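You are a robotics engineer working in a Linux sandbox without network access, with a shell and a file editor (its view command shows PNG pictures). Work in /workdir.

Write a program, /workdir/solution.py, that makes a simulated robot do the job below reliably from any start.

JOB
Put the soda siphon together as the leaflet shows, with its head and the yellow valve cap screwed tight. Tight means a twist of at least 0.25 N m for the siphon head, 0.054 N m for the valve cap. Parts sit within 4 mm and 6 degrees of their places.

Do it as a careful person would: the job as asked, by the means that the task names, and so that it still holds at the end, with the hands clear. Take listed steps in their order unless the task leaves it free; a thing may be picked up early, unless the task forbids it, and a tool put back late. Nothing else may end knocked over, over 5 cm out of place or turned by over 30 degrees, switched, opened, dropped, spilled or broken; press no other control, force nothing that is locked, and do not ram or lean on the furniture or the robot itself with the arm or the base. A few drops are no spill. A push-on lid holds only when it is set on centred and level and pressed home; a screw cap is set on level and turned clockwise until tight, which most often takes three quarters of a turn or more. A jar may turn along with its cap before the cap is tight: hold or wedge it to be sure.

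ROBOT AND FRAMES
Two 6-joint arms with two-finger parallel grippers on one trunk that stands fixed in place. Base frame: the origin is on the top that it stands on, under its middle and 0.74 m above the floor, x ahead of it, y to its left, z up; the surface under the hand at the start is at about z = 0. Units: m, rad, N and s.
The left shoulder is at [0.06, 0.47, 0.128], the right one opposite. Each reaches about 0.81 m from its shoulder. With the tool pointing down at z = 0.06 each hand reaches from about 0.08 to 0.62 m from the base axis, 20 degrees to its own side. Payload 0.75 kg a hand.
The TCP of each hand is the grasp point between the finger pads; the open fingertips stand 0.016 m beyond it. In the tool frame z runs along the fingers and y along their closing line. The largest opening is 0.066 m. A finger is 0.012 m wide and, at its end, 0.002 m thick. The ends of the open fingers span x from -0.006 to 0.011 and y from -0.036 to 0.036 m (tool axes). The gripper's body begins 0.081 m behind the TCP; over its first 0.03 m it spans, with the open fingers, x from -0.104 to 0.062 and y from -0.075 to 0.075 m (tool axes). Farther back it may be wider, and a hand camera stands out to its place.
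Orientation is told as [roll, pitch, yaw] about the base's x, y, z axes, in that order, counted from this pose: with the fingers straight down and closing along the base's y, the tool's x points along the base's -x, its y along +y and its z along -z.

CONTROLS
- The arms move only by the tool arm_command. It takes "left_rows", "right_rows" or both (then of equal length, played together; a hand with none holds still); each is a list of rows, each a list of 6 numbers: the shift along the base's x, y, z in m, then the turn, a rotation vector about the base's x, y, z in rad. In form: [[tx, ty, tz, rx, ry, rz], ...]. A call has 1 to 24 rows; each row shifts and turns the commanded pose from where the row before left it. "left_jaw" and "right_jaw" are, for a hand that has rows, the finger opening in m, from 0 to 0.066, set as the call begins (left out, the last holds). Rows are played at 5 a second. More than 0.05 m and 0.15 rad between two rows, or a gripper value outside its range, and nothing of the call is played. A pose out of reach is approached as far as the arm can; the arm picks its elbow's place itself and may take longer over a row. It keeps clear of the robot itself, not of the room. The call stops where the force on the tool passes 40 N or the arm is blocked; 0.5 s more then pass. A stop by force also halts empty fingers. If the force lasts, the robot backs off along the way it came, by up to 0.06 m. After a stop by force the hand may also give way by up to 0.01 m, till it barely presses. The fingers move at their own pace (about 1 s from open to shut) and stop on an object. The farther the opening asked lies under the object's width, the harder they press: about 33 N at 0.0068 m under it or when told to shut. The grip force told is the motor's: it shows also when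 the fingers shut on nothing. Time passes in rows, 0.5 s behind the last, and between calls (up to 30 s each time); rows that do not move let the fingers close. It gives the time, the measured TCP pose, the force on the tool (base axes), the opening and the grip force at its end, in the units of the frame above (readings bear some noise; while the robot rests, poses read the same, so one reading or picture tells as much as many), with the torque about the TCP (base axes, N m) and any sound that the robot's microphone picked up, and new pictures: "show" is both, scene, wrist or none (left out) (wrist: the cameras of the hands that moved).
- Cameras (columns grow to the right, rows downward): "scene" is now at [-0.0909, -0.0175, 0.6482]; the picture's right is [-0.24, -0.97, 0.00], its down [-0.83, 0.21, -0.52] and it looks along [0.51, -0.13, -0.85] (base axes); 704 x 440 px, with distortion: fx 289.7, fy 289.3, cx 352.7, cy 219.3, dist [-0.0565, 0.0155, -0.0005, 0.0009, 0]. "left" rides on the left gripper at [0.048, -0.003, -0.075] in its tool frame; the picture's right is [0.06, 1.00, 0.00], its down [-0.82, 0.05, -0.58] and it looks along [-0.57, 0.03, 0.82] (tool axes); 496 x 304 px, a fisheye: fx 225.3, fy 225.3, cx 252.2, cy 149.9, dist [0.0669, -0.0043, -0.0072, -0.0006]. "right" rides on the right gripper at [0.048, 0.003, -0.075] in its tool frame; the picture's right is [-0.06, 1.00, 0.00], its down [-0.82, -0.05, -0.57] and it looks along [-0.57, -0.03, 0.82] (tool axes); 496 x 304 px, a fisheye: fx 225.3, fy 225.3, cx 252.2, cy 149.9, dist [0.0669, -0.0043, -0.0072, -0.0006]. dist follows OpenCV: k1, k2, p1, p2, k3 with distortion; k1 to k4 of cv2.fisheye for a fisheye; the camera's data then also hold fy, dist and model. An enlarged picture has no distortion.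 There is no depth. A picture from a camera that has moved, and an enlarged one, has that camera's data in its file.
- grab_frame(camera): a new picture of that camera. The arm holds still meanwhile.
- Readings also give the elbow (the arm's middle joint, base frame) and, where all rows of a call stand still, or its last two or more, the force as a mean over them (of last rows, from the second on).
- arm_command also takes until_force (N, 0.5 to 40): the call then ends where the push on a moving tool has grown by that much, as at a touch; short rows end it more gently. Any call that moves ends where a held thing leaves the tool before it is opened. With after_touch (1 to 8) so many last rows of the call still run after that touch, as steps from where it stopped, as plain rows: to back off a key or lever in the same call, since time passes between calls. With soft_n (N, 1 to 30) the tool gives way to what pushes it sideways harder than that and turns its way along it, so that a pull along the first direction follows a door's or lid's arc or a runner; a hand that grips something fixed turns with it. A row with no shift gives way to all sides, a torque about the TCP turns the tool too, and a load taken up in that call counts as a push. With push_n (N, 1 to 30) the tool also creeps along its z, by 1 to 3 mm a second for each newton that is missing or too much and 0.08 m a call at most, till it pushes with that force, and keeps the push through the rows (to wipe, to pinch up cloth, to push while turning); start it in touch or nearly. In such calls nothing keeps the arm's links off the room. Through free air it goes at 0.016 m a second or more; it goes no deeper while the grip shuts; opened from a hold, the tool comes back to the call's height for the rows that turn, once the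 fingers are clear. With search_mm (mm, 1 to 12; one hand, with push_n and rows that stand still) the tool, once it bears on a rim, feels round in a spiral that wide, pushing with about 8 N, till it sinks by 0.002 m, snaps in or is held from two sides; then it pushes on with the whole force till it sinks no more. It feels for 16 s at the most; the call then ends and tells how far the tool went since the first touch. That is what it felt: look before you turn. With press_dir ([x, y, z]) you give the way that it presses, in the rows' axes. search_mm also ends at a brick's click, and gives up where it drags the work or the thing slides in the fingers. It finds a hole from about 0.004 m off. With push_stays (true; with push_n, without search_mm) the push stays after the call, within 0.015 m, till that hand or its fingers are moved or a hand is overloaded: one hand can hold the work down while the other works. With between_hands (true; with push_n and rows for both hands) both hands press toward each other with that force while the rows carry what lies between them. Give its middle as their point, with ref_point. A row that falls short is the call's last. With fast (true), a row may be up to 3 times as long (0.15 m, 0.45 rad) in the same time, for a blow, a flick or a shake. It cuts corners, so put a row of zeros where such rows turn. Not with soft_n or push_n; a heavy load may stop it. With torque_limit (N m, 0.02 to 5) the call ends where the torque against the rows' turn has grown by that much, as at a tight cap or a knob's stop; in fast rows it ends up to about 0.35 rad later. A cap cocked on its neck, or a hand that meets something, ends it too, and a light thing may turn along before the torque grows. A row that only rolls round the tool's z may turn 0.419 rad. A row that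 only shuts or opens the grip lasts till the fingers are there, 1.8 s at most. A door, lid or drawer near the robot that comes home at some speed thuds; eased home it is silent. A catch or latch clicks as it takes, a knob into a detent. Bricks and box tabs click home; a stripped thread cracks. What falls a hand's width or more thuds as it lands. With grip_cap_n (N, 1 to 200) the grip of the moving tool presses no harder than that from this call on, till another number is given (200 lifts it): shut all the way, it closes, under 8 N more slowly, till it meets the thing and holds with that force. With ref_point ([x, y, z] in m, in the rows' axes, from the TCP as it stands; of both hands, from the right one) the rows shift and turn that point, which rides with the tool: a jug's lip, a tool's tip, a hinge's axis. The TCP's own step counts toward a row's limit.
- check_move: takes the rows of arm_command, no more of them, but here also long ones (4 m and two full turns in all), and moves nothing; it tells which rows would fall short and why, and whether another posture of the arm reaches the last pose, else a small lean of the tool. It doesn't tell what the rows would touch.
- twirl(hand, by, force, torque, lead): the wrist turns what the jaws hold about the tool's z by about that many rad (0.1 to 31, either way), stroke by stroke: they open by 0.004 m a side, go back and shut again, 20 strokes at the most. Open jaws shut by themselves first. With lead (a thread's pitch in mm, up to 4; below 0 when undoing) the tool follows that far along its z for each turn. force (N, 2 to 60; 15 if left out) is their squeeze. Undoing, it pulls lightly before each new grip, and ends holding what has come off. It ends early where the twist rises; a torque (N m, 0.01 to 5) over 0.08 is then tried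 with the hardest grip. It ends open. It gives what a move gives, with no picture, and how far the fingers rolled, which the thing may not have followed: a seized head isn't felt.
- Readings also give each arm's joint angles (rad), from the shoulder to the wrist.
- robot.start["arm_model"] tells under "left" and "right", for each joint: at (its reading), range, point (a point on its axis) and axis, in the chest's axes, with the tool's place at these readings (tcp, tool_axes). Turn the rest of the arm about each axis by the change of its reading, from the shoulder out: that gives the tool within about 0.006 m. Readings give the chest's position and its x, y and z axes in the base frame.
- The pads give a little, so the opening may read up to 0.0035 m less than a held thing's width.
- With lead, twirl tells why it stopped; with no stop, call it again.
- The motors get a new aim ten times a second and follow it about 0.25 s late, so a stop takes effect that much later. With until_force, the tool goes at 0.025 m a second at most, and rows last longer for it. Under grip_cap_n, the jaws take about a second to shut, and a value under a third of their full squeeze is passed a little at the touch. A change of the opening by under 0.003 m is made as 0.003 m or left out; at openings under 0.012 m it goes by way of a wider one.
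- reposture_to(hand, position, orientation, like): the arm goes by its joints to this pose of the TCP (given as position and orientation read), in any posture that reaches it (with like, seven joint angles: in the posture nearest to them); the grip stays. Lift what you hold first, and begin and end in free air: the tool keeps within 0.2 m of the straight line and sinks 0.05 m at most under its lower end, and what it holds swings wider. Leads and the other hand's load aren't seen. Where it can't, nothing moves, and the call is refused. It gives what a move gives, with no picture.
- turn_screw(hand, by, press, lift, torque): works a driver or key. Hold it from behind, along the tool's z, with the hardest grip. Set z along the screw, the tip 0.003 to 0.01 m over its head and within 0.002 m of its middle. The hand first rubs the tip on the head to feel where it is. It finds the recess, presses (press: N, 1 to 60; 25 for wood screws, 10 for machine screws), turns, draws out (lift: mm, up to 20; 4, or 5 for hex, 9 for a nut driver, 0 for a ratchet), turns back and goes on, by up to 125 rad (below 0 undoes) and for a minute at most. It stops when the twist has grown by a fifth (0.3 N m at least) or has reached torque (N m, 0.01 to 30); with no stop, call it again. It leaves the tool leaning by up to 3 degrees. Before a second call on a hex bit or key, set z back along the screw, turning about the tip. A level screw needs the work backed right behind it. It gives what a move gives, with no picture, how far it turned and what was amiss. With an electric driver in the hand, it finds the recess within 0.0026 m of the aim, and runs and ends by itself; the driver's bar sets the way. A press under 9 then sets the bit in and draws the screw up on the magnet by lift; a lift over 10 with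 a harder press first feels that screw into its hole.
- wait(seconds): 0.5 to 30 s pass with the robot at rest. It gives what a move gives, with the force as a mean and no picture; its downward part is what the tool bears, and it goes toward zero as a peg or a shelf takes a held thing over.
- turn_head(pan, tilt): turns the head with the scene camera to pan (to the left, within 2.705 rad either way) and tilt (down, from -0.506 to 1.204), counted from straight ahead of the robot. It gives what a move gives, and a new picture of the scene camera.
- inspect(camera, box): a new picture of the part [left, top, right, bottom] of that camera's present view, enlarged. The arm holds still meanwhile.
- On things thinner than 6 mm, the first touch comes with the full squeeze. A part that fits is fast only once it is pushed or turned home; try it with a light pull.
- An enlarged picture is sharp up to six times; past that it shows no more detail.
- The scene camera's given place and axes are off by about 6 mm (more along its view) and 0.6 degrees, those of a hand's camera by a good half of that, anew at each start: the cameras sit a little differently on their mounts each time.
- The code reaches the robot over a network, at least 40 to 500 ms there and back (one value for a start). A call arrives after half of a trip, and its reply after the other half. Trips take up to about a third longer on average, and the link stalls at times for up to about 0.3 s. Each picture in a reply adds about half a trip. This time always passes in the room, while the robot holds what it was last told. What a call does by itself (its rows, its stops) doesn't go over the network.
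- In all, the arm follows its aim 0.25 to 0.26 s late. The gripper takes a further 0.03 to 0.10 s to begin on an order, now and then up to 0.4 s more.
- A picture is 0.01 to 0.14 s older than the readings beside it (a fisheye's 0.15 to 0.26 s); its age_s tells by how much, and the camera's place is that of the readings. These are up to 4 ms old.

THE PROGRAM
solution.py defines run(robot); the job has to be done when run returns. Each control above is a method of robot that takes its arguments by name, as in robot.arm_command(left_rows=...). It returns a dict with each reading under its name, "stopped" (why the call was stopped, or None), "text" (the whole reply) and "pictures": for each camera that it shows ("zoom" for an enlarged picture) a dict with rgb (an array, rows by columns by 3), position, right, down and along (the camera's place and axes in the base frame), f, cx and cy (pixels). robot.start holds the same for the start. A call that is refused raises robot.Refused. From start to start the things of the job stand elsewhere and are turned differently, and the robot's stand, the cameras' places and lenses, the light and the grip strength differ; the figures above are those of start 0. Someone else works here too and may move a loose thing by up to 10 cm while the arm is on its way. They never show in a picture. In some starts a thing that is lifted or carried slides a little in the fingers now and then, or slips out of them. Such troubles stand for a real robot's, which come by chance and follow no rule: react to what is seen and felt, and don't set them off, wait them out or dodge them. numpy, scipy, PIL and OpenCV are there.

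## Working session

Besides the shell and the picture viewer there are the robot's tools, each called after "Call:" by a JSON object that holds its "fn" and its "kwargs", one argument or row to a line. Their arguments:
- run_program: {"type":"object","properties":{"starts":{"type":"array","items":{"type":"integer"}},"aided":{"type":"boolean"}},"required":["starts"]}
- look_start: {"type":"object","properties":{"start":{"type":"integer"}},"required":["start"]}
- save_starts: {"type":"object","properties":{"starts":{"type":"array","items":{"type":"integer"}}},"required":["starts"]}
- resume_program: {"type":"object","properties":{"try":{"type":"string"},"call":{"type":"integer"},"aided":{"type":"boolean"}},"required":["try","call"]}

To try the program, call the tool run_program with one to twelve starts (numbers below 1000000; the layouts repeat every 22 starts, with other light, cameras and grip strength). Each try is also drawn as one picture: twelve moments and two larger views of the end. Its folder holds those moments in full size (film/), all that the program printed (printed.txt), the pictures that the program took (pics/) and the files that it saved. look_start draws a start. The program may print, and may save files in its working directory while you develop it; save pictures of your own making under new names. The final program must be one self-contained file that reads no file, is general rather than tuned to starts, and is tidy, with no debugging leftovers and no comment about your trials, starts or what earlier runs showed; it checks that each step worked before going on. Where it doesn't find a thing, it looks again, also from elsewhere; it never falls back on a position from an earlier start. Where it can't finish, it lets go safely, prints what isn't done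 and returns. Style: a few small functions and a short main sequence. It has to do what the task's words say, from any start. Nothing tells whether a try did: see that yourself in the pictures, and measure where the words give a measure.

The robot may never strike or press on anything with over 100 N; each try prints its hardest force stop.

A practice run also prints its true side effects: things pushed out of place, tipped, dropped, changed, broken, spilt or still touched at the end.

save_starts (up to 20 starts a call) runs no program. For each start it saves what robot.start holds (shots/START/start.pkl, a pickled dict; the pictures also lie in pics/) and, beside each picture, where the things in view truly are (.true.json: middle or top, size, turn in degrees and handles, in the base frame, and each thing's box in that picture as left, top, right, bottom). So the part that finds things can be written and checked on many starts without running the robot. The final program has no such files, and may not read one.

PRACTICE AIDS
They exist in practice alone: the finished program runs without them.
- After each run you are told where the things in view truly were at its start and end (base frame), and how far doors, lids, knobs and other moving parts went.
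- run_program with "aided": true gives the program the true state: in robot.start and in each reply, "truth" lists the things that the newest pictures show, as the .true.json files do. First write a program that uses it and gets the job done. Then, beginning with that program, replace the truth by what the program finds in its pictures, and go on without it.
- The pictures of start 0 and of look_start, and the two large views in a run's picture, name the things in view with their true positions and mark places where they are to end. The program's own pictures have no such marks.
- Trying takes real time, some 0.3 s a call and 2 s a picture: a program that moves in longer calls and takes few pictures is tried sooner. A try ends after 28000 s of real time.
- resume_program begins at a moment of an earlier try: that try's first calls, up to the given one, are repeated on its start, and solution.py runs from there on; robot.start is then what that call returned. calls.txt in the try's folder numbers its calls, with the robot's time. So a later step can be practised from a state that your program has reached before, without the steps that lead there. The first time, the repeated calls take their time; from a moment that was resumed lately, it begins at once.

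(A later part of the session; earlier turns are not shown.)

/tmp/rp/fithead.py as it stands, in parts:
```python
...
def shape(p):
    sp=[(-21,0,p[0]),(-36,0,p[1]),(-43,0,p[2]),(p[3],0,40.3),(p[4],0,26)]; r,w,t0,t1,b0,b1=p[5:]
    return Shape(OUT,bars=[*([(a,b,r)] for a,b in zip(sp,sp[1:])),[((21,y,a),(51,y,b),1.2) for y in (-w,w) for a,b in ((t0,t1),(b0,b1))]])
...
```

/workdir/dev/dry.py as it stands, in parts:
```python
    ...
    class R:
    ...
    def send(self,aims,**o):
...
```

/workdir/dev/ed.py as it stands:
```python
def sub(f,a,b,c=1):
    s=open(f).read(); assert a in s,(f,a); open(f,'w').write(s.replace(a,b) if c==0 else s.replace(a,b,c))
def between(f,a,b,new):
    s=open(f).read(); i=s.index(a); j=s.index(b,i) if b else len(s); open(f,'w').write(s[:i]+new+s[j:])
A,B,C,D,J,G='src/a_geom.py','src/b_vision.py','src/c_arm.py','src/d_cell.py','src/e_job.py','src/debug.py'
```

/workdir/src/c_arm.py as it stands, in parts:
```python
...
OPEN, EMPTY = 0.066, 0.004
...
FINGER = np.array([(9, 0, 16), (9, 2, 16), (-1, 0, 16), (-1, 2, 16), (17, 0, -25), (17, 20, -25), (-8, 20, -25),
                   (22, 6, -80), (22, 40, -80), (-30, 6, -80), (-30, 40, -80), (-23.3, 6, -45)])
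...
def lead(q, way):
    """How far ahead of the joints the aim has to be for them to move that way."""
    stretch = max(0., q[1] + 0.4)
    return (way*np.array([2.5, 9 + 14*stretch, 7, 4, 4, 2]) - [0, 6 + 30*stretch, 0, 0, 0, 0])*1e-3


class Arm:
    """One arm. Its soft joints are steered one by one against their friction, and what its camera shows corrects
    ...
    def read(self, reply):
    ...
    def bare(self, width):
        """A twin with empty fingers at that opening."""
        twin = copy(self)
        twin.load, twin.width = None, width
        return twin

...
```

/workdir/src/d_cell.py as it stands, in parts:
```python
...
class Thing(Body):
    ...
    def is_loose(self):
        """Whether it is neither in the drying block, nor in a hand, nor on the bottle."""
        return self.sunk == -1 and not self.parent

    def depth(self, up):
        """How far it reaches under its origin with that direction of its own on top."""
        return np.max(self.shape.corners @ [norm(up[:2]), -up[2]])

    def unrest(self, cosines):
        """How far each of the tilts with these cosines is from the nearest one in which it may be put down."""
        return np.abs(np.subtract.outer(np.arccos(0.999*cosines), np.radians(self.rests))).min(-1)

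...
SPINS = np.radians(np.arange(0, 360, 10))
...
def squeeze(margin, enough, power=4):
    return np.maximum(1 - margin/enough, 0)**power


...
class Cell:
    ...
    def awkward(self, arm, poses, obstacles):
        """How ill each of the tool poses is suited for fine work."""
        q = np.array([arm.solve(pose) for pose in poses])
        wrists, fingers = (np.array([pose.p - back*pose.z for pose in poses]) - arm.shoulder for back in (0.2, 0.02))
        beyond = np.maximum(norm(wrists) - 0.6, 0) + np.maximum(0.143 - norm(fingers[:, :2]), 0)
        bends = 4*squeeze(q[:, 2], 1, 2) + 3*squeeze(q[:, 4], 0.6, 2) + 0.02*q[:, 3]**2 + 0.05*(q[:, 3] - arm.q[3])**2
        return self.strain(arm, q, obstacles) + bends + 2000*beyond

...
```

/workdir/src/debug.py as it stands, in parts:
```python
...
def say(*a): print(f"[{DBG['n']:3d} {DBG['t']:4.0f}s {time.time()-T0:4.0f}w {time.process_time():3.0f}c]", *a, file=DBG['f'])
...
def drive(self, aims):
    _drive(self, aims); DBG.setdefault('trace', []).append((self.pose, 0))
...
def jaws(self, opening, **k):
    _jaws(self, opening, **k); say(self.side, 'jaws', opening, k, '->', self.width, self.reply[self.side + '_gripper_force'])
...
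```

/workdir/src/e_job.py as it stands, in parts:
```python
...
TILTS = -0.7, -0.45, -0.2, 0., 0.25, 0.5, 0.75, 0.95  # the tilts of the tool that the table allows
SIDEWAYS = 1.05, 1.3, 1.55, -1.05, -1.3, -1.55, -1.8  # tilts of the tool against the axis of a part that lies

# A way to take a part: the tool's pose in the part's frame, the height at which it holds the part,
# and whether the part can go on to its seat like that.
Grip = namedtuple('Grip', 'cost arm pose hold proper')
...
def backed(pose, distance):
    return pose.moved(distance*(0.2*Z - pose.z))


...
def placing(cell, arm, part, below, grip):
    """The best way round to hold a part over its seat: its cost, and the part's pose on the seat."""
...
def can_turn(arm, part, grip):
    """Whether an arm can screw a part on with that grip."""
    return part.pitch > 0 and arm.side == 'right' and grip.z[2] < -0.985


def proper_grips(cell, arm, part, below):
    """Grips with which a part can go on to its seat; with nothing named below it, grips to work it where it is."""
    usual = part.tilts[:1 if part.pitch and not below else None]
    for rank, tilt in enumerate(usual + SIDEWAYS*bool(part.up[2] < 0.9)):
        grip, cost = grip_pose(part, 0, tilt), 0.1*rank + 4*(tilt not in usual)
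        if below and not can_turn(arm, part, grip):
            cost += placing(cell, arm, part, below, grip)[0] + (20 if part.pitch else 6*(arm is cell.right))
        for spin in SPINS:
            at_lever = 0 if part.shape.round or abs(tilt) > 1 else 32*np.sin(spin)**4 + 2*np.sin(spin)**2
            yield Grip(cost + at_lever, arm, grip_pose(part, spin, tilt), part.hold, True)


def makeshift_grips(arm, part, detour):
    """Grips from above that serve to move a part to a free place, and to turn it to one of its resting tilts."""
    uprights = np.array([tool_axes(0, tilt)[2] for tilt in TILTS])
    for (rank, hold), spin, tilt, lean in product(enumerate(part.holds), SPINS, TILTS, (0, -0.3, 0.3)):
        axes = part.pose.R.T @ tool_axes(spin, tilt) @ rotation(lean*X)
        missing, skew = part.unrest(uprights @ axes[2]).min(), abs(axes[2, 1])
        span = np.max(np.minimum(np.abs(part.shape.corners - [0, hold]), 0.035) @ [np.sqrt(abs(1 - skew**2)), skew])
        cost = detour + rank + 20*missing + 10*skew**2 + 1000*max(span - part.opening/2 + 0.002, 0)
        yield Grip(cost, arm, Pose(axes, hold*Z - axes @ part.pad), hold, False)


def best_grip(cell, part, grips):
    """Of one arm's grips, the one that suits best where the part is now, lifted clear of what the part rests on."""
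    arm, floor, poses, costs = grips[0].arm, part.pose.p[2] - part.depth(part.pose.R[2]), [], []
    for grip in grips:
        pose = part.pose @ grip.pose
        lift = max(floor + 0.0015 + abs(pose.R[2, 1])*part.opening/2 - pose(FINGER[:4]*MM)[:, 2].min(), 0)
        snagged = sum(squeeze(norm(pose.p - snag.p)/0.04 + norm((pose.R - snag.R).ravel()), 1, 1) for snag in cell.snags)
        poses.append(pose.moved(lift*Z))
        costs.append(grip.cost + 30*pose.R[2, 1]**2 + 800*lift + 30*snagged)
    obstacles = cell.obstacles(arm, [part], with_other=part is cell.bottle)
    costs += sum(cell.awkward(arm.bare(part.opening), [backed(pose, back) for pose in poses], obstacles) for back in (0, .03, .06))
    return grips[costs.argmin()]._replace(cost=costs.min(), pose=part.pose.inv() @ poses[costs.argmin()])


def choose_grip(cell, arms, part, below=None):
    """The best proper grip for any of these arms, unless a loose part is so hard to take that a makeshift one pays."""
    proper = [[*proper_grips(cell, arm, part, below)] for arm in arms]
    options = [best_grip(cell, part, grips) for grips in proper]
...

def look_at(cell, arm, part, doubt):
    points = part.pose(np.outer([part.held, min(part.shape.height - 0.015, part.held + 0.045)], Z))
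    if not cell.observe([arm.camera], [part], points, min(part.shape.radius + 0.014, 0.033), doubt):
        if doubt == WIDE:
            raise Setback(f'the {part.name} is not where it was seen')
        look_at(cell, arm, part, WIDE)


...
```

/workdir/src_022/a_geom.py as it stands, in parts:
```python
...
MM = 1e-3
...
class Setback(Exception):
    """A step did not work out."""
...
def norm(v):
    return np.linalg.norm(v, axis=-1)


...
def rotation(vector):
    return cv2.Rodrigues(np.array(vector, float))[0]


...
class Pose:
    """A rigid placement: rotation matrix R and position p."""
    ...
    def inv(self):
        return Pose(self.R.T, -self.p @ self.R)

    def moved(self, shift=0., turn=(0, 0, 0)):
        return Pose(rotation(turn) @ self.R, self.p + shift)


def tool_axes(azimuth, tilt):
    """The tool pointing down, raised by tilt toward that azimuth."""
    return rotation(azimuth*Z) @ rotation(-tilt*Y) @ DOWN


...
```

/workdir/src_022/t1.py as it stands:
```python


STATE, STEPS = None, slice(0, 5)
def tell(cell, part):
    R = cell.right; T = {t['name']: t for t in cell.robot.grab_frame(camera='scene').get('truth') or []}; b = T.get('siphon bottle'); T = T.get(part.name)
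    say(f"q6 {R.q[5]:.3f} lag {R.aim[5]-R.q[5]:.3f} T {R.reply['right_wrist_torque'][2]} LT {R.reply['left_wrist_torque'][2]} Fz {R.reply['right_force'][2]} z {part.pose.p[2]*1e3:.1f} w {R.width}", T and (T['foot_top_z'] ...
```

```bash
cd /workdir; cat > /tmp/e3.py <<'EOF'
exec(open('dev/ed.py').read())
between(J,'def proper_grips','def look_at','''def proper_grips(cell, arm, part, below):
    """Grips with which a part can go on to its seat; with nothing named below it, grips to work it where it is."""
    usual, upright = part.tilts[:1 if part.pitch and not below else None], part.up[2] > 0.9
    for rank, tilt in enumerate(usual if upright else usual + SIDEWAYS):
        grip, cost = grip_pose(part, 0, tilt), 0.1*rank + 4*(tilt not in usual)
        if below and not can_turn(arm, part, grip):
            cost += placing(cell, arm, part, below, grip)[0] + (20 if part.pitch else 6*(arm is cell.right))
        for spin, grip in ((spin, grip_pose(part, spin, tilt)) for spin in SPINS):
            at_lever = 0 if part.shape.round or abs(tilt) > 1 else 32*np.sin(spin)**4 + 2*np.sin(spin)**2
            if upright or part.pose.R[2] @ grip.z < -0.55:
                yield Grip(cost + at_lever, arm, grip, part.hold, True)


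def makeshift_grips(arm, part):
    """Grips from above that serve to move a part to a free place, and to turn it to one of its resting tilts."""
    uprights = np.array([tool_axes(0, tilt)[2] for tilt in TILTS])
    for (rank, hold), spin, tilt, lean in product(enumerate(part.holds), SPINS, TILTS, (0, -0.3, 0.3)):
        axes = part.pose.R.T @ tool_axes(spin, tilt) @ rotation(lean*X)
        missing, skew = part.unrest(uprights @ axes[2]).min(), abs(axes[2, 1])
        span = np.max(np.minimum(np.abs(part.shape.corners - [0, hold]), 0.035) @ [np.sqrt(abs(1 - skew**2)), skew])
        cost = DETOUR + rank + 20*missing + 10*skew**2 + 1000*max(span - part.opening/2 + 0.002, 0)
        yield Grip(cost, arm, Pose(axes, hold*Z - axes @ part.pad), hold, False)


def rated(cell, part, grips):
    """One arm's grips, each lifted clear of what the part rests on, and with the cost of getting there added."""
    arm, floor, poses, costs = grips[0].arm, part.pose.p[2] - part.depth(part.pose.R[2]), [], []
    for grip in grips:
        pose = part.pose @ grip.pose
        lift = max(floor + 0.0015 + abs(pose.R[2, 1])*part.opening/2 - pose(FINGER[:4]*MM)[:, 2].min(), 0)
        snagged = sum(squeeze(norm(pose.p - snag.p)/0.04 + norm((pose.R - snag.R).ravel()), 1, 1) for snag in cell.snags)
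        poses.append(pose.moved(lift*Z))
        costs.append(grip.cost + 30*pose.R[2, 1]**2 + 800*lift + 30*snagged)
    obstacles = cell.obstacles(arm, [part], with_other=part is cell.bottle)
    costs += sum(cell.awkward(arm.bare(part.opening), [backed(pose, back) for pose in poses], obstacles) for back in (0, .03, .06))
    return [grip._replace(cost=cost, pose=part.pose.inv() @ pose) for grip, cost, pose in zip(grips, costs, poses)]


def choose_grip(cell, arms, part, below=None):
    """The best proper grip for any of these arms, unless a loose part is so hard to take that a makeshift one pays."""
    proper = [grips for arm in arms if (grips := [*proper_grips(cell, arm, part, below)])]
    least = min((grip.cost for grips in proper for grip in grips), default=0)
    options = [grip._replace(cost=grip.cost - least) for grips in proper for grip in rated(cell, part, grips)]
    if part.holds and part.is_loose() and all(grip.cost > DETOUR for grip in options):
        options += [grip for arm in arms for grip in rated(cell, part, [*makeshift_grips(arm, part)])]
    say('grips', round(least, 1), [(g.arm.side, round(g.cost, 1), g.hold, g.proper, round(np.arccos(-0.999*g.pose.z[2])*np.sign(-g.pose.R[2, 0]), 1)) for a in arms for p in (1, 0) for g in sorted((o for o in options if o.arm is a and o.proper == p), key=lambda o: o.cost)[:1]])
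    return min(options, key=lambda grip: grip.cost)


''')
sub(J,"\n# A way to take a part","DETOUR = 25  # the cost of putting a part down and taking it anew\n\n# A way to take a part")
EOF
python3 /tmp/e3.py; export OMP_NUM_THREADS=1 OPENBLAS_NUM_THREADS=1; timeout 570 python3 dev/drydrop.py 123 1000 0 1 2 3 4 5 6 7 8 | cut -c1-250
```

```text
#1000 DROP 84.5,0 at [0.09 0.07] spin 28 gap 2, 4:l45@1.6/l37M-22/r51@1.6/r36M-22, 4:l33@1.6/l35M-8/r39@1.6/r34M-8
   13: t123 cpu 20 route 12 bottle moved [15. -5.] ['dropped.']
#0 DROP 0,0 at [0.06 0.25] spin 52 gap 49, 4:l0@0.6/r7@0.8
   10: t94 cpu 16 route 11 bottle moved [0. 0.] ['dropped.']
#1 DROP 84.5,0 at [ 0.15 -0.28] spin 115 gap 39, 4:l262@0.7/r14@-1.3
   15: t100 cpu 16 route 11 bottle moved [0. 0.] ['dropped.']
#2 DROP 180,0 at [0.1  0.17] spin 124 gap 55, PUT [0.38 0.28 0.01] tilt 85 off 0, 4:l5@0.9/r296@-1.1
   20: t139 cpu 23 route 15 bottle moved [0. 0.] ['neck sleeve']
#3 DROP 84.5,0 at [0.15 0.36] spin 32 gap 23, 4:l6@0.9/r930@1.6
   16: t90 cpu 16 route 11 bottle moved [0. 0.] ['dropped.']
#4 DROP 84.5,0 at [0.16 0.11] spin 187 gap 4, 4:l2@0.9/r13@-1.1
   20: t102 cpu 17 route 11 bottle moved [0. 0.] ['dropped.']
#5 DROP 84.5,0 at [0.19 0.28] spin 322 gap 21, 4:l9@0.9/r262@0.8
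   8: t82 cpu 15 route 11 bottle moved [0. 0.] ['dropped.']
#6 DROP 84.5,0 at [ 0.21 -0.  ] spin 344 gap 3, 4:l62@1.6/l38M-22/r240@0.9/r46M-8, 5:l7@-1.3/r13@-1.1
   11: t116 cpu 19 route 12 bottle moved [-35. -70.] ['dropped.']
#7 DROP 180,0 at [0.23 0.13] spin 200 gap 13, PUT [0.34 0.12 0.01] tilt 85 off 0, 4:l2@0.9/r21@-1.3
   17: t129 cpu 22 route 15 bottle moved [0. 0.] ['neck sleeve']
#8 DROP 84.5,0 at [0.36 0.11] spin 303 gap 19, 4:l7@1.3/r20@1.3
   1: t93 cpu 15 route 11 bottle moved [0. 0.] ['dropped.']
#1000 DROP 0,0 at [0.07 0.06] spin 28 gap 12, 2:l73@0.5/l37M3/r91@0.5/r36M3, PUT [ 0.1  -0.12 -0.  ] tilt 0 off 0, 2:l5@0.5/r8@0.5
   13: t146 cpu 23 route 15 bottle moved [0. 0.] ['sealing ring']
#0 DROP 0,0 at [ 0.26 -0.  ] spin 228 gap 38, 2:l4@0.8/r87@0.5
   18: t91 cpu 15 route 11 bottle moved [0. 0.] ['dropped.']
#1 DROP 0,0 at [0.27 0.29] spin 217 gap 75, 2:l2@0.6/r450@0.8
   9: t94 cpu 15 route 11 bottle moved [0. 0.] ['dropped.']
#2 DROP 0,0 at [0.31 0.41] spin 34 gap 136, 2:l2@0.5/r1187@0.8
   11: t89 cpu 15 route 11 bottle moved [0. 0.] ['dropped.']
#3 DROP 90,0 at [-0.06  0.17] spin 46 gap 113, 2:l4@0.8/r35@1.6
   0: t89 cpu 16 route 12 bottle moved [0. 0.] ['dropped.']
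#4 DROP 0,0 at [0.18 0.05] spin 33 gap 17, 2:l22@0.6/r36@0.5, 2:l12@0.5/r17@0.5
   2: t115 cpu 18 route 13 bottle moved [-15. -40.] ['dropped.']
#5 DROP 0,0 at [0.03 0.2 ] spin 353 gap 107, 2:l2@0.5/r8@0.6
   3: t97 cpu 16 route 11 bottle moved [0. 0.] ['dropped.']
#6 DROP 0,0 at [0.33 0.24] spin 146 gap 42, 2:l2@0.5/r54@0.8
   14: t89 cpu 15 route 11 bottle moved [0. 0.] ['dropped.']
#7 DROP 0,0 at [0.34 0.04] spin 92 gap 115, 2:l2@0.5/r8@0.5
   8: t83 cpu 14 route 11 bottle moved [0. 0.] ['dropped.']
#8 DROP 0,0 at [0.21 0.03] spin 110 gap 30, 2:l2@0.7/r20@0.5
   11: t83 cpu 15 route 11 bottle moved [0. 0.] ['dropped.']
#1000 DROP 88.5,0 at [0.15 0.1 ] spin 28 gap -43, 12:l8@0.9/r34@-1.8
   13: t101 cpu 16 route 12 bottle moved [0. 0.] ['dropped.']
      tube l travel<travel<set_on mast -25
#0 DROP 88.5,0 at [0.15 0.74] spin 57 gap 0, 13:l5@1.0/r3543@-1.8
   17: t99 cpu 16 route 12 bottle moved [0. 0.] ['dropped.']
#1 DROP 88.5,0 at [ 0.3  -0.05] spin 303 gap 14, 13:l40@-1.8/l32M-70/r78@-1.8/r39M-70, 13:l39@-1.8/l33M-70/r77@-1.8/r35M-70, PUT [0.34 0.04 0.  ] tilt 88 off 0, 13:l7@-1.3/r13@-1.3
   17: t175 cpu 28 route 16 bottle moved [-15.   0.] ['riser tube']
#2 DROP 88.5,0 at [0.22 0.05] spin 77 gap 6, 12:l6@1.0/r18@-1.6
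   16: t94 cpu 16 route 11 bottle moved [0. 0.] ['dropped.']
#3 DROP 88.5,0 at [ 0.3  -0.18] spin 267 gap 11, 12:l654@-1.8/l37M-170/r295@1.6/r38M-170, PUT [ 0.38 -0.    0.  ] tilt 89 off 0, 12:l10@-1.8/r20@-1.6
   8: t131 cpu 22 route 15 bottle moved [0. 0.] ['riser tube']
      tube l travel<travel<put_down leaflet -51
#4 DROP 88.5,0 at [ 0.26 -0.05] spin 212 gap 8, 12:l62@-1.8/l32M-70/r85@-1.8/r36M-70, 14:l43@-1.6/l32M-70/r65@-1.6/r36M-70, PUT [0.34 0.04 0.  ] tilt 89 off 0, 14:l6@-1.3/r12@-1.3
   12: t157 cpu 26 route 16 bottle moved [-25. -65.] ['riser tube']
#5 DROP 88.5,0 at [0.28 0.21] spin 90 gap 92, 13:l5@1.1/r322@-1.8
   5: t106 cpu 15 route 11 bottle moved [0. 0.] ['dropped.']
#6 DROP 88.5,0 at [ 0.07 -0.08] spin 226 gap 35, 14:l51@1.6/r10@0.9, 14:l75@-1.8/r10@0.9
   20: t131 cpu 19 route 13 bottle moved [-15. -35.] ['dropped.']
#7 DROP 88.5,0 at [0.19 0.1 ] spin 198 gap -0, 12:l46@-1.8/l31M-70/r52@-1.8/r39M-70, 12:l37@-1.8/l32M-70/r43@-1.8/r39M-70, PUT [0.34 0.12 0.  ] tilt 89 off 0, 12:l6@0.9/r15@1.1
   21: t157 cpu 26 route 16 bottle moved [ -5. -30.] ['riser tube']
#8 DROP 88.5,0 at [0.45 0.02] spin 297 gap 125, 13:l10@-1.8/r34@-1.8
   17: t95 cpu 15 route 11 bottle moved [0. 0.] ['dropped.']
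```

```bash
cd /workdir; sed -i 's/^DETOUR = 25 /DETOUR = 18 /' src/e_job.py; cat > src/t3.py <<'EOF'


DROP = {'neck sleeve': 1, 'sealing ring': 1, 'riser tube': 1, 'siphon head': 1, 'valve cap': 1}
_follow0 = Arm.follow
def follow0(self, path):
    part = self.load
    if part and DROP.get(part.name) and len(path) > 12:
        DROP[part.name] -= 1
        rng = np.random.default_rng(int(1e4*sum(self.robot.start['right_position'])) % 1000 + len(part.name))
        n = int(len(path)*rng.uniform(0.25, 0.8))
        aims = [q - self.offset + lead(q, 0) for q in path]
        self.drive(aims[:n])
        self.send(aims[n:n + 3], **{self.side + '_jaw': min(OPEN, self.width + 0.012)})
        self.jaws(0.)
        say('FORCED DROP', part.name, (part.pose.p*1e3).round(0))
        raise Setback('forced drop')
    _follow0(self, path)
Arm.follow = follow0
EOF
./build.sh src/e_job.py src/t1.py src/t3.py src/debug.py
```

```text
1514 solution.py
```

Call:
{"fn": "run_program", "kwargs": {
  "starts": [45,47],
  "aided": true
}}

```text
start 45: the program ran to its end; ended at 2843 s after 1571 calls; force stops 4, the hardest at 49 N; side effects: siphon seal on the floor; picture: runs/025_start45/film.png
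truly, at the start (base frame, m): siphon bottle middle [0.185, -0.062, 0.111], turned -73.0 degrees; neck sleeve middle [0.275, 0.202, 0.034], turned -108.0 degrees; sealing ring middle [0.253, 0.136, 0.035], turned -108.0 degrees; riser tube middle [0.231, 0.069, 0.108], turned -108.0 degrees; siphon head middle [0.033, -0.127, 0.036], turned -62.0 degrees; valve cap middle [0.144, -0.235, 0.009], turned -66.0 degrees; drying block middle [0.253, 0.136, 0.017], turned -108.0 degrees; leaflet middle [0.374, -0.405, 0.133], turned -70.0 degrees
truly, at the end (base frame, m): siphon bottle middle [0.156, -0.133, 0.111], turned -73.0 degrees; neck sleeve middle [0.156, -0.133, 0.2], turned 11.0 degrees; riser tube middle [0.231, 0.069, 0.108], turned -108.0 degrees; siphon head middle [0.033, -0.127, 0.036], turned -62.0 degrees; valve cap middle [0.144, -0.235, 0.009], turned -66.0 degrees; leaflet middle [0.361, -0.409, 0.133], turned -72.0 degrees; drying block middle [0.253, 0.136, 0.017], turned -108.0 degrees
Setback: forced drop.
Setback: the neck sleeve is not where it was seen.
Setback: the left arm was stopped (stopped in row 13 (left hand): the held thing left the tool; the commanded pose is now the measured one).
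Setback: the neck sleeve is not where it was seen.
Setback: forced drop.
Setback: the sealing ring is not where it was seen.
Setback: the right arm finds no clear way.
Setback: the right arm was stopped (stopped in row 7 (right hand): the force on the tool passed its limit at 49 N (the readings are from after the stop); the commanded pose is now the measured one).
Setback: the right arm was stopped (stopped in row 10 (right hand): the force on the tool passed its limit at 47 N (the readings are from after the stop); the commanded pose is now the measured one).
Setback: the right arm was stopped (stopped in row 4 (right hand): the force on the tool passed its limit at 48 N (the readings are from after the stop); the commanded pose is now the measured one).
Setback: the sealing ring is not where it was seen.
Setback: the sealing ring is not where it was seen.
Setback: the right arm was stopped (stopped in row 16 (right hand): the force on the tool passed its limit at 47 N (the readings are from after the stop); the commanded pose is now the measured one).
Setback: the sealing ring is nowhere to be seen.
Setback: the sealing ring is not where it was seen.
Setback: the sealing ring is nowhere to be seen.
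Setback: the sealing ring is not where it was seen.
Not fitted: sealing ring, riser tube, siphon head, valve cap

start 47: the program ran to its end; ended at 7818 s after 2802 calls; force stops 1, the hardest at 48 N; side effects: siphon head on the floor; picture: runs/025_start47/film.png
truly, at the start (base frame, m): siphon bottle middle [0.163, -0.055, 0.111], turned -79.0 degrees; neck sleeve middle [0.212, 0.254, 0.034], turned -98.0 degrees; sealing ring middle [0.202, 0.185, 0.035], turned -98.0 degrees; riser tube middle [0.192, 0.116, 0.108], turned -98.0 degrees; siphon head middle [0.164, -0.209, 0.036], turned -104.0 degrees; valve cap middle [0.19, -0.327, 0.009], turned -119.0 degrees; leaflet middle [0.378, -0.386, 0.133], turned -99.0 degrees; drying block middle [0.202, 0.185, 0.017], turned -98.0 degrees
truly, at the end (base frame, m): siphon bottle middle [0.163, -0.055, 0.111], turned -79.0 degrees; neck sleeve middle [0.163, -0.055, 0.2], turned -25.0 degrees; sealing ring middle [0.164, -0.056, 0.228], turned -91.0 degrees; riser tube middle [0.164, -0.056, 0.147], turned 23.0 degrees; valve cap middle [0.19, -0.327, 0.009], turned -119.0 degrees; leaflet middle [0.383, -0.386, 0.133], turned -98.0 degrees; drying block middle [0.202, 0.185, 0.017], turned -99.0 degrees
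Setback: forced drop.
Setback: the neck sleeve is not where it was seen.
Setback: the left arm was stopped (stopped in row 7 (left hand): the held thing left the tool; the commanded pose is now the measured one).
Setback: the neck sleeve is not where it was seen.
Setback: forced drop.
Setback: the sealing ring is not where it was seen.
Setback: the sealing ring has to be taken anew.
Setback: forced drop.
Setback: the riser tube is not where it was seen.
Setback: the hand does not get to the riser tube.
Setback: the left arm was stopped (stopped in row 1 (left hand): the force on the tool passed its limit at 48 N (the readings are from after the stop) (hand on the robot's body); the commanded pose is now the measured one).
Setback: the riser tube has to be taken anew.
Setback: forced drop.
Setback: the siphon head is not where it was seen.
Setback: the siphon head is nowhere to be seen.
Setback: the siphon head is nowhere to be seen.
Setback: the siphon head is nowhere to be seen.
Setback: the siphon head is nowhere to be seen.
Setback: the siphon head is nowhere to be seen.
Setback: the siphon head is nowhere to be seen.
Setback: the siphon head is nowhere to be seen.
Setback: the siphon head is nowhere to be seen.
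Setback: the siphon head is nowhere to be seen.
Setback: the siphon head is nowhere to be seen.
Setback: the siphon head is nowhere to be seen.
Not fitted: siphon head, valve cap
```

```bash
cd /workdir; cut -c1-230 runs/025_start45/log.txt | grep -v "glide by\|jaws" | head -120
```

```text
[  2    4s    3w   0c] left move by [-30.  30.   0.] to [245. 121. 297.] err [-1.3  2.7  7.2] [-0.3 -0.3 -0.1] q [-1.08  0.15  1.12  0.    1.86 -1.08] w 0.0659
[  4   14s    9w   1c] left move by [ 26. 326. -34.] to [270. 450. 270.] err [ 0.7 -0.8 -1.7] [-0.1  0.7  0.2] q [-0.09 -0.41  1.84 -0.01  1.82 -0.09] w 0.0659
[  9   22s   15w   2c] right move by [-30. -30.   0.] to [ 266. -226.  298.] err [-0.4 -1.   4.5] [-0.1 -0.1  0.1] q [ 0.87 -0.11  1.45 -0.    1.81  0.87] w 0.0659
[ 11   30s   21w   3c] right move by [ -45. -223.   28.] to [ 220. -450.  330.] err [-0.2 -0.3  0.6] [ 0.4  0.1 -0.2] q [ 0.1  -0.52  1.71  0.02  2.05  0.11] w 0.0659
[ 15   35s   26w   3c] ==== checkpoint neck sleeve call 15
[ 18   38s   30w   3c]   locate s.bot 83/249 d3.5 (array([183., -52., 111.]), -90) (array([185., -62., 111.]), -73.0)
[ 22   38s   35w   5c]   locate s.tub 5/184 d3.3, s.tub 5/145 d1.2, s.tub 85/158 d2.6 (array([229.,  79., 108.]), -90) (array([231.,  69., 108.]), -108.0)
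[ 26   38s   46w   9c]   locate s.hea 6/366 d13.2, s.hea 11/362 d1.8, s.hea 8/380 d1.6, s.hea 0/361 d12.4, s.hea 53/378 d1.8, s.hea 85/389 d2.1 (array([  32., -115.,   35.]), -63) (array([  33., -127.,   36.]), -62.0)
[ 28   38s   48w  10c]   locate s.sle 90/196 d2.7 (array([275., 213.,  34.]), -90) (array([275., 202.,  34.]), -108.0)
[ 30   38s   51w  10c]   locate s.rin 88/161 d0.8 (array([252., 147.,  35.]), -90) (array([253., 136.,  35.]), -108.0)
[ 32   38s   53w  10c]   locate s.cap 95/62 d0.4 (array([ 141., -223.,    9.]), -90) (array([ 144., -235.,    9.]), -66.0)
[ 32   38s   53w  10c] grips 4.2 [('left', np.float64(0.4), 0.0025, True, np.float64(0.6)), ('right', np.float64(20.6), 0.0025, True, np.float64(0.9))]
[ 35   67s   62w  11c] left move by [  45. -236. -135.] to [315. 213. 134.] err [-1.3  1.3  5.3] [-0.   0.4 -0.2] q [-0.61  0.35  1.5  -0.34  1.79  2.55] w 0.0659
[ 37   68s   64w  12c]   see l.sle 83/220 d6.8  | [ 90.5 261.   33.6] tilt [ 0.1 -0. ] true [ 90. 264.  34.] 0 y-108.0 off[ 0.7 -0.3  0.3 -1.1  1.   3. ]
[ 56   89s   78w  12c]   see l.sle 86/260 d0.9  | [ 90.7 260.   33.6] tilt [0. 0.] true [ 90. 264.  34.] 0 y-108.0 off[ 0.7 -0.3  0.3 -1.1  0.9  3.2]
[ 67  100s   86w  12c]   see l.sle 95/279 d0.6  | [ 91.  259.3  33.6] tilt [0. 0.] true [ 90. 264.  34.] 0 y-108.0 off[ 0.7 -0.3  0.3 -1.1  0.8  3.2]
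[ 81  117s  101w  12c]   see l.sle 88/294 d0.6  | [ 91.8 259.3  76.2] tilt [-0.1 -0.1] true [ 90. 264.  76.] 0 y-108.0 off[ 0.7 -0.3  0.3 -1.   0.8  3.2]
[ 83  125s  110w  14c]    !! arm_command None ['heard: thud']
[ 84  128s  112w  14c] FORCED DROP neck sleeve [313.  54. 247.]
[ 84  128s  112w  14c] left move by [ -97. -258.  203.] to [183. -49. 313.] err [127.4 103.6 -54.4] [ 17.2 -24.1 -21.7] q [-1.03  0.23  1.21 -0.02  1.37  1.15] w 0.0
[ 84  128s  112w  14c] SETBACK forced drop
[ 86  129s  114w  15c]   see l.sle 0/146 d7.9, l.sle 0/134 d2.8  | [140.2 109.1 228.2] tilt [ 12.1 -26.8] true [198. 183.  15.] 84 y-49.0 off[ 0.7 -0.3  0.3 -1.   0.8  3.2]
[ 88  131s  117w  15c]   see l.sle 5/84 d12.0  | [140.2 108.8 228.7] tilt [ 12.  -26.8] true [198. 183.  15.] 84 y-49.0 off[ 0.7 -0.3  0.3 -1.   0.8  3.2]
[ 88  131s  117w  15c] SETBACK the neck sleeve is not where it was seen
[ 91  146s  126w  17c] left move by [-40. 396.  10.] to [270. 450. 270.] err [ 0.8 -1.8 -4.5] [0.1 0.5 0.1] q [-0.11 -0.4   1.85  0.01  1.79 -0.15] w 0.0
[ 93  147s  128w  17c]   see s.bot 81/278 d3.3  | [ -0.1  -0.2 111. ] tilt [ 0.1 -0. ] true [  0.   0. 111.] 0 y-73.0
[ 95  150s  130w  17c]   see s.tub 84/170 d1.2  | [ 44.3 130.4 108. ] tilt [ 0.  -0.1] true [ 46. 131. 108.] 0 y-108.0
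[ 97  152s  132w  17c]   see s.hea 90/365 d3.2  | [-151.4  -62.9   35.5] tilt [ 0. -0.] true [-152.  -65.   36.] 0 y-62.0
[110  152s  152w  23c]   locate s.sle 13/238 d4.5, s.sle 8/186 d1.7, s.sle 3/180 d1.0, s.sle 6/225 d0.8, s.sle 4/244 d7.1, s.sle 7/200 d10.3, s.sle 12/252 d4.8, s.sle 75/165 d2.1 (array([380., 133.,  15.]), -50) (array([383., 121.
[112  166s  154w  23c]   see s.rin 91/165 d1.9  | [ 68.5 198.8  35. ] tilt [-0. -0.] true [ 68. 198.  35.] 0 y-108.0
[114  168s  155w  23c]   see s.cap 96/76 d3.6  | [ -42.3 -171.1    9. ] tilt [-0. -0.] true [ -41. -173.    9.] 0 y-66.0
[114  168s  155w  23c] grips 4.2 [('left', np.float64(2.4), 0.0025, True, np.float64(0.9)), ('right', np.float64(242.0), 0.0025, True, np.float64(-1.8))]
[117  182s  164w  25c] left move by [ 157. -273. -175.] to [431. 176.  91.] err [-1.6  1.2  6.3] [ 0.5 -1.   0. ] q [-0.46  0.58  1.27 -0.51  1.55 -1.08] w 0.0653
[119  183s  166w  25c]   see l.sle 84/229 d9.5  | [194.8 183.9  14.7] tilt [-51.6  65.1] true [198. 183.  15.] 84 y-49.0 off[ 0.6 -0.5 -0.3 -0.3  1.4 -0.1]
[143  209s  182w  25c]   see l.sle 82/318 d3.5  | [194.4 182.3  14.8] tilt [-51.4  65.5] true [198. 183.  15.] 84 y-49.0 off[ 0.7 -0.4 -0.1 -0.3  1.7 -0.1]
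[159  226s  193w  26c]   see l.sle 74/312 d1.8  | [194.7 181.6  14.9] tilt [-51.4  65.9] true [198. 183.  15.] 84 y-49.0 off[ 0.7 -0.3 -0.1 -0.3  1.8 -0.1]
[168  238s  204w  27c]   see l.sle 79/289 d0.1  | [196.  180.7  29.7] tilt [-51.5  65.4] true [199. 182.  31.] 84 y-49.0 off[ 0.7 -0.3 -0.1 -0.3  1.7 -0.2]
[169  244s  210w  28c]    !! arm_command stopped in row 13 (left hand): the held thing left the tool; the commanded pose is now the measured one ['stopped in row 13 (left hand): the held thing left the tool; the commanded pose is 
[169  244s  210w  28c] left move by [-221. -194.  272.] to [183. -47. 312.] err [ 236.8  147.5 -158. ] [16.5 74.3 84.9] q [-0.65  0.38  1.4  -0.48  1.12 -0.86] w 0.0
[169  244s  210w  28c] SETBACK the left arm was stopped (stopped in row 13 (left hand): the held thing left the tool; the commanded pose is now the measured one)
[171  245s  212w  29c]   see l.sle 1/109 d6.0  | [215.9 134.3 136.7] tilt [-40.4  54.8] true [252. 139.  15.] 84 y81.0 off[ 0.7 -0.3 -0.1 -0.3  1.7 -0.2]
[173  248s  215w  30c]   see l.sle 1/112 d1.0  | [215.9 134.4 136.8] tilt [-40.4  54.8] true [252. 139.  15.] 84 y81.0 off[ 0.7 -0.3 -0.1 -0.3  1.7 -0.2]
[173  248s  215w  30c] SETBACK the neck sleeve is not where it was seen
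[176  261s  223w  31c] left move by [-150.  349.  116.] to [270. 450. 270.] err [ 0.7 -1.4 -7. ] [0.3 1.3 0.3] q [-0.11 -0.4   1.86 -0.    1.78 -0.1 ] w 0.0
[178  263s  225w  31c]   see s.bot 86/275 d2.7  | [  0.1  -0.1 111. ] tilt [0.  0.1] true [  0.   0. 111.] 0 y-73.0
[180  265s  227w  31c]   see s.tub 84/180 d2.8  | [ 43.7 130.5 108. ] tilt [ 0.  -0.1] true [ 46. 131. 108.] 0 y-108.0
[182  267s  229w  32c]   see s.hea 86/372 d5.3  | [-152.5  -63.1   35.5] tilt [-0.  0.] true [-152.  -65.   36.] 0 y-62.0
[184  269s  231w  32c]   see s.rin 91/166 d1.8  | [ 67.5 198.8  35. ] tilt [ 0. -0.] true [ 68. 198.  35.] 0 y-108.0
[198  269s  256w  41c]   locate s.sle 3/220 d2.0, s.sle 20/188 d2.1, s.sle 8/185 d0.9, s.sle 9/253 d5.7, s.sle 5/248 d5.5, s.sle 8/197 d7.8, s.sle 3/212 d6.3, s.sle 25/231 d1.3, s.sle 6/266 d3.0, s.sle 6/290 d3.8, s.sle 66/223 d1.
[200  288s  259w  41c]   see s.cap 96/76 d3.7  | [ -43.  -171.3    9. ] tilt [-0. -0.] true [ -41. -173.    9.] 0 y-66.0
[200  288s  259w  41c] grips 4.2 [('left', np.float64(8.0), 0.0025, True, np.float64(-1.6)), ('right', np.float64(122.8), 0.0025, True, np.float64(-1.8))]
[204  306s  270w  43c] left move by [ 175. -360. -158.] to [453.  87. 104.] err [-0.7  0.5  8. ] [ 0.1  0.8 -0.1] q [-0.79  0.7   0.9   0.05  1.5   2.39] w 0.0659
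[206  307s  271w  43c]   see l.sle 84/228 d9.5  | [251.7 139.5  15.1] tilt [ 4.6 84. ] true [252. 139.  15.] 84 y81.0 off[ 0.1 -0.3  0.2 -0.1  1.7 -0. ]
[217  319s  278w  43c]   see l.sle 90/313 d3.6  | [251.2 138.1  15.1] tilt [ 5.2 83.8] true [252. 139.  15.] 84 y81.0 off[ 0.2 -0.4  0.3  0.   2.  -0. ]
[236  339s  289w  43c]   see l.sle 83/349 d2.2  | [250.6 136.6  15.1] tilt [ 5.6 83.8] true [252. 139.  15.] 84 y81.0 off[ 0.2 -0.4  0.3  0.1  2.  -0. ]
[244  349s  297w  44c]   see l.sle 85/296 d1.0  | [252.2 135.   31. ] tilt [ 5.4 83.3] true [254. 137.  31.] 84 y80.0 off[ 0.2 -0.4  0.3  0.1  2.  -0.1]
[247  364s  311w  45c] left move by [-282. -127.  258.] to [176. -45. 303.] err [ 1.  -0.  -6.7] [0.5 0.3 0.1] q [-1.67  0.18  1.79  1.82  0.97  1.11] w 0.033
[250  378s  322w  47c] right move by [-127.  321.  -51.] to [  92. -129.  280.] err [-0.9 -1.3 -1.9] [-0.4 -0.  -0.2] q [ 1.83 -0.31  1.88 -0.65  1.3   1.22] w 0.0659
[252  379s  324w  47c]   see r.bot 88/261 d8.5  | [ -0.1  -0.2 111. ] tilt [ 0.1 -0.1] true [  0.   0. 111.] 0 y-73.0 off[-0.1  1.3 -0.7  0.9  1.1 -2. ]
[254  382s  326w  47c]   see l.sle 89/301 d2.3  | [  3.   -0.  263.7] tilt [-2.1 -2. ] true [  2.   8. 261.] 2 y4.0 off[ 0.2 -0.1  0.6 -0.9  1.1  0. ]
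[258  384s  332w  49c]   see l.bot 79/186 d9.2, r.bot 87/213 d0.6, s.bot 11/66 d7.0, l.sle 78/246 d0.1, r.sle 76/98 d0.4, s.sle 79/150 d5.4, s.bot 87/96 d0.4  | [  1.9   8.1 261.7] tilt [-2.2  0.4] true [  2.   8. 262.] 2 y4.0 off
[259  389s  334w  49c] left move by [-2. -9.  0.] to [174. -48. 287.] err [-0.2  1.4 -0.9] [ 0.3  0.1 -0.1] q [-1.67  0.19  1.75  1.78  0.95  1.18] w 0.033
[263  390s  340w  51c]   see l.bot 85/209 d0.2, r.bot 89/267 d0.2, s.bot 79/59 d0.3, l.sle 76/314 d0.1, r.sle 69/125 d0.5, s.sle 76/205 d0.3  | [ -0.3   1.5 261.1] tilt [0.2 0.1] true [  0.   1. 261.] 0 y4.0 off[ 0.2 -1.6  1.6 -3.
[272  400s  350w  52c]   see l.bot 84/231 d0.5, r.bot 80/236 d0.4, s.bot 83/75 d0.2, l.sle 79/357 d0.0, r.sle 69/137 d0.3, s.sle 76/231 d0.2  | [ -0.6   0.2 254.1] tilt [ 0.3 -0.3] true [  0.   0. 254.] 0 y5.0 off[ 0.2 -1.5  1.6 -
[282  411s  362w  55c]   see l.bot 77/206 d0.8, r.bot 80/226 d0.2, s.bot 74/100 d0.1, l.sle 78/276 d0.3, r.sle 68/96 d1.3, s.sle 67/214 d0.3  | [  0.5  -0.  236.7] tilt [0.5 0.3] true [  1.   0. 237.] 1 y5.0 off[ 0.2 -1.4  1.6 -3.
[291  422s  375w  57c]   see l.bot 79/145 d0.7, r.bot 79/181 d0.2, s.bot 75/103 d0.8, l.sle 86/176 d0.0, r.sle 62/61 d0.3, s.sle 74/187 d0.3  | [ -0.2   0.6 205.9] tilt [0.7 0.2] true [  0.   0. 206.] 1 y5.0 off[ 0.2 -1.4  1.6 -3.
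[293  430s  379w  57c] left move by [-30.  26.  12.] to [143. -22. 244.] err [-0.1  0.   0.9] [-0.3  0.   0.1] q [-1.76  0.19  1.89  1.8   1.07  1.03] w 0.0519
[297  432s  384w  59c]   see l.bot 74/125 d0.9, r.bot 92/156 d0.7, s.bot 89/121 d0.8, l.sle 86/147 d0.5, r.sle 62/148 d1.6, s.sle 77/179 d1.1  | [ -0.3  -0.2 199.6] tilt [ 0.1 -0.3] true [  0.   0. 200.] 0 y5.0 off[ 0.1 -1.5  1.6 
[297  432s  384w  59c] seated [-0.41 -0.33  0.09] [ 0.   -0.01 -0.  ]
[297  432s  384w  59c] ==== checkpoint sealing ring call 297
[297  432s  384w  59c] grips 2.2 [('left', np.float64(3.7), 0.007, True, np.float64(0.5)), ('right', np.float64(61.7), 0.007, True, np.float64(0.8))]
[299  448s  393w  61c] right move by [ 129. -319.   57.] to [ 220. -450.  330.] err [1.1 1.1 0.6] [ 0.2 -0.  -0. ] q [ 0.12 -0.54  1.72 -0.    2.03  0.16] w 0.0659
[302  462s  401w  62c] left move by [  84.  189. -123.] to [227. 168. 124.] err [-1.3 -0.3 -0.2] [0.6 0.4 0.2] q [-1.21 -0.2   2.23  0.42  0.71 -0.74] w 0.0649
[304  463s  402w  62c]   see l.rin 90/181 d8.3  | [ 67.5 201.1  35. ] tilt [ 0. -0.] true [ 68. 198.  35.] 0 y-108.0 off[ 0.6 -2.2  1.7 -2.4  0.2 -0.7]
[316  476s  410w  63c]   see l.rin 90/217 d2.2  | [ 67.  200.3  35. ] tilt [0. 0.] true [ 68. 198.  35.] 0 y-108.0 off[ 0.7 -2.   1.9 -2.4 -0.2 -0.8]
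[328  489s  417w  63c]   see l.rin 90/227 d0.9  | [ 66.5 199.8  35. ] tilt [0.1 0.1] true [ 68. 198.  35.] 0 y-108.0 off[ 0.7 -1.9  2.  -2.4 -0.4 -0.8]
[341  506s  431w  63c]   see l.rin 86/170 d0.9  | [ 67.4 198.9  58.8] tilt [-0.6 -0.2] true [ 69. 197.  58.] 1 y-108.0 off[ 0.7 -1.9  1.9 -2.3 -0.5 -0.8]
[343  516s  441w  65c]    !! arm_command None ['heard: thud, thud']
[344  520s  443w  65c]    !! arm_command None ['heard: thud, thud, thud']
[344  520s  443w  65c] FORCED DROP sealing ring [327. 112. 470.]
[344  520s  443w  65c] left move by [ -68. -199.  205.] to [182. -56. 283.] err [136.3 176.5 202.6] [-31.3 -18.7  24.8] q [-1.2  -0.11  1.19  0.69  1.16 -0.98] w 0.0
[344  520s  443w  65c] SETBACK forced drop
[346  521s  445w  65c]   see   | [143.7 168.5 470.8] tilt [-26.1 -25. ] true [-209. 2516. -722.] 90 y-137.0 off[ 0.7 -1.9  1.9 -2.3 -0.5 -0.8]
[348  524s  448w  66c]   see l.rin 8/24 d12.9, l.rin 5/64 d6.2  | [143.9 169.1 471.3] tilt [-26.1 -25.1] true [-209. 2516. -722.] 90 y-137.0 off[ 0.7 -1.9  1.9 -2.3 -0.5 -0.8]
[348  524s  448w  66c] SETBACK the sealing ring is not where it was seen
[351  538s  457w  67c] left move by [ -48.  328. -217.] to [270. 450. 270.] err [ 1.3 -0.3 -1.7] [-0.2  0.4 -0.1] q [-0.1  -0.37  1.81  0.03  1.82 -0.07] w 0.0
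[353  539s  459w  67c]   see s.bot 81/196 d0.2  | [  0.1   0.  111. ] tilt [-0.  0.] true [  0.   0. 111.] 0 y-73.0
[355  541s  461w  68c]   see s.tub 88/174 d3.4  | [ 44.7 133.4 108. ] tilt [ 0. -0.] true [ 46. 131. 108.] 0 y-108.0
[357  543s  463w  68c]   see s.hea 86/373 d5.0  | [-152.1  -59.9   35.5] tilt [0. 0.] true [-152.  -65.   36.] 0 y-62.0
[379  543s  518w  90c]   locate s.rin 4/160 d0.9, s.rin 5/166 d5.1, s.rin 6/167 d1.7, s.rin 4/177 d2.0, s.rin 2/160 d11.9, s.rin 5/157 d3.0, s.rin 5/174 d3.4, s.rin 2/166 d4.4, s.rin 13/190 d0.5, s.rin 7/183 d2.4, s.rin 4/166 d1.6
[381  587s  526w  91c] left move by [-130. -196.   29.] to [150. 258. 300.] err [ 0.2 -1.4  0.8] [ 0.7 -0.5  0.2] q [-1.18 -0.39  1.72  0.01  1.82 -1.18] w 0.0
[399  587s  563w 101c]   locate l.rin 4/180 d5.2, l.rin 2/53 d3.6, l.rin 12/145 d2.1, l.rin 22/175 d5.0, l.rin 7/117 d9.3, l.rin 11/111 d2.2, l.rin 3/124 d1.3, l.rin 9/115 d3.0, l.rin 3/78 d2.1, l.rin 7/157 d1.4, l.rin 10/139 d2.1
[401  616s  571w 103c] left move by [120. 193. -31.] to [270. 450. 270.] err [-0.1  0.1  1.1] [-0.5  0.3  0.1] q [-0.08 -0.41  1.84 -0.02  1.82 -0.08] w 0.0
[403  628s  580w 104c] left move by [-120. -192.   29.] to [150. 258. 300.] err [ 0.7  1.4 -1. ] [ 1.   0.  -0.2] q [-1.17 -0.39  1.73  0.01  1.83 -2.66] w 0.0
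[415  628s  609w 114c]   locate l.rin 5/173 d2.3, l.rin 3/192 d4.6, l.rin 5/142 d2.0, l.rin 2/150 d4.0, l.rin 21/146 d2.1, l.rin 4/223 d4.2, l.rin 4/236 d7.3, l.rin 17/125 d7.0, l.rin 4/203 d8.5, l.rin 4/212 d7.3, l.rin 13/88 d4.1
[417  656s  619w 116c] left move by [119. 190. -29.] to [270. 450. 270.] err [-0.9 -0.4 -0.3] [-0.   1.3  0.1] q [-0.09 -0.4   1.84 -0.01  1.83 -0.09] w 0.0
[419  665s  626w 117c] left move by [-119. -191.   30.] to [150. 258. 300.] err [ 1.3 -1.5  0.9] [-0.2  0.3  0.1] q [-1.16 -0.39  1.72 -0.01  1.81  0.34] w 0.0
[436  665s  653w 124c]   locate l.rin 5/98 d1.8, l.rin 4/142 d0.3, l.rin 5/161 d1.7, l.rin 16/120 d4.3, l.rin 6/161 d1.4, l.rin 4/152 d1.6, l.rin 6/178 d3.1, l.rin 4/218 d22.8, l.rin 27/85 d1.3, l.rin 4/180 d3.1, l.rin 5/194 d1.7 
[438  689s  660w 125c] left move by [119. 193. -31.] to [270. 450. 270.] err [-0.5  0.4 -0.7] [ 0.3  0.1 -0. ] q [-0.09 -0.42  1.85 -0.    1.81 -0.09] w 0.0
[440  698s  667w 127c] right move by [-70. 193. -31.] to [ 150. -258.  300.] err [ 0.9 -1.9  0.8] [-0.1 -0.2  0. ] q [ 1.17 -0.4   1.73 -0.    1.82  1.16] w 0.0659
[449  698s  681w 131c]   locate r.rin 21/140 d1.8, r.rin 2/36 d1.4, r.rin 10/126 d1.0, r.rin 7/114 d1.8, r.rin 36/133 d3.9, r.rin 65/115 d1.4, r.rin 51/123 d3.6 (array([ 656., -271.,    7.]), -270) (array([ -24., 2454., -722.]), -
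[451  716s  689w 132c] right move by [  69. -190.   29.] to [ 220. -450.  330.] err [-0.9  1.5 -0.5] [ 0.2  0.2 -0.3] q [ 0.11 -0.52  1.72  0.02  2.05  0.13] w 0.0659
[453  717s  691w 132c]   see s.cap 95/74 d3.5  | [ -42.5 -167.9    9. ] tilt [-0. -0.] true [ -41. -173.    9.] 0 y-66.0
[453  717s  691w 133c] grips 0 [('left', np.float64(1028.4), 0.003, False, np.float64(-2.2)), ('right', np.float64(33.6), 0.003, False, np.float64(-2.2))]
[454  720s  694w 134c] SETBACK the right arm finds no clear way
[457  725s  699w 135c]   see s.bot 81/189 d5.5  | [  0.1   0.  111. ] tilt [-0.  0.] true [  0.   0. 111.] 0 y-73.0
[459  727s  701w 135c]   see s.tub 88/176 d2.4  | [ 44.5 132.3 108. ] tilt [ 0. -0.] true [ 46. 131. 108.] 0 y-108.0
[461  729s  703w 135c]   see s.hea 84/374 d4.8  | [-152.6  -61.2   35.5] tilt [-0.  0.] true [-152.  -65.   36.] 0 y-62.0
[463  732s  706w 135c]   see s.cap 95/74 d3.3  | [ -43.1 -169.     9. ] tilt [-0. -0.] true [ -41. -173.    9.] 0 y-66.0
[465  734s  708w 136c]   see s.rin 0/194 d16.0, s.rin 2/193 d3.1  | [ 472.6 -216.6    6.9] tilt [170.5 -56.1] true [-209. 2516. -722.] 90 y-137.0
[487  734s  763w 158c]   locate s.rin 6/163 d1.1, s.rin 4/167 d6.2, s.rin 4/158 d0.9, s.rin 3/165 d0.3, s.rin 4/169 d1.5, s.rin 6/178 d4.7, s.rin 8/153 d1.6, s.rin 8/185 d2.7, s.rin 5/238 d0.5, s.rin 5/188 d1.0, s.rin 4/172 d1.6, 
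[489  777s  770w 159c] left move by [-119. -191.   30.] to [150. 258. 300.] err [-0.6  2.4  0.4] [ 0.4 -0.3  0.1] q [-1.17 -0.4   1.73  0.01  1.82 -1.17] w 0.0
[509  777s  807w 169c]   locate l.rin 13/141 d1.9, l.rin 13/111 d4.1, l.rin 10/119 d4.2, l.rin 3/51 d0.7, l.rin 3/67 d2.9, l.rin 11/152 d3.2, l.rin 12/140 d1.5, l.rin 8/178 d3.4, l.rin 0/199 d8.1, l.rin 9/206 d6.4, l.rin 39/51 d1.
[511  806s  814w 170c] left move by [121. 189. -30.] to [270. 450. 270.] err [ 0.5 -2.2 -2.3] [-0.5  0.5  0.2] q [-0.09 -0.41  1.85 -0.02  1.81 -0.1 ] w 0.0
[513  819s  823w 172c] left move by [-121. -189.   32.] to [150. 258. 300.] err [0.2 0.9 3.3] [ 1.1  0.  -0.5] q [-1.17 -0.39  1.71  0.01  1.84 -2.66] w 0.0
[526  819s  853w 182c]   locate l.rin 3/93 d3.1, l.rin 5/142 d2.1, l.rin 4/53 d9.6, l.rin 4/176 d5.2, l.rin 5/55 d2.5, l.rin 5/193 d7.1, l.rin 22/138 d3.2, l.rin 6/201 d5.8, l.rin 10/210 d7.2, l.rin 3/188 d3.8, l.rin 10/94 d2.7, l
[528  848s  862w 183c] left move by [120. 191. -33.] to [270. 450. 270.] err [ 0.   0.8 -2.6] [-0.   0.9  0.4] q [-0.08 -0.41  1.85 -0.01  1.82 -0.09] w 0.0
[530  856s  868w 185c] left move by [-120. -192.   33.] to [150. 258. 300.] err [-0.3 -0.7  1.7] [-0.3 -0.  -0.2] q [-1.17 -0.4   1.72 -0.    1.82  0.33] w 0.0
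[548  856s  900w 192c]   locate l.rin 6/82 d0.8, l.rin 3/149 d0.6, l.rin 6/161 d7.0, l.rin 5/100 d1.8, l.rin 4/97 d2.4, l.rin 6/102 d3.9, l.rin 13/118 d4.6, l.rin 4/164 d1.3, l.rin 6/149 d1.6, l.rin 34/84 d1.6, l.rin 3/167 d4.8, l
[550  882s  906w 194c] left move by [120. 192. -32.] to [270. 450. 270.] err [-0.5 -0.7 -1.4] [ 0.2  0.5 -0.1] q [-0.09 -0.41  1.85 -0.01  1.81 -0.09] w 0.0
```

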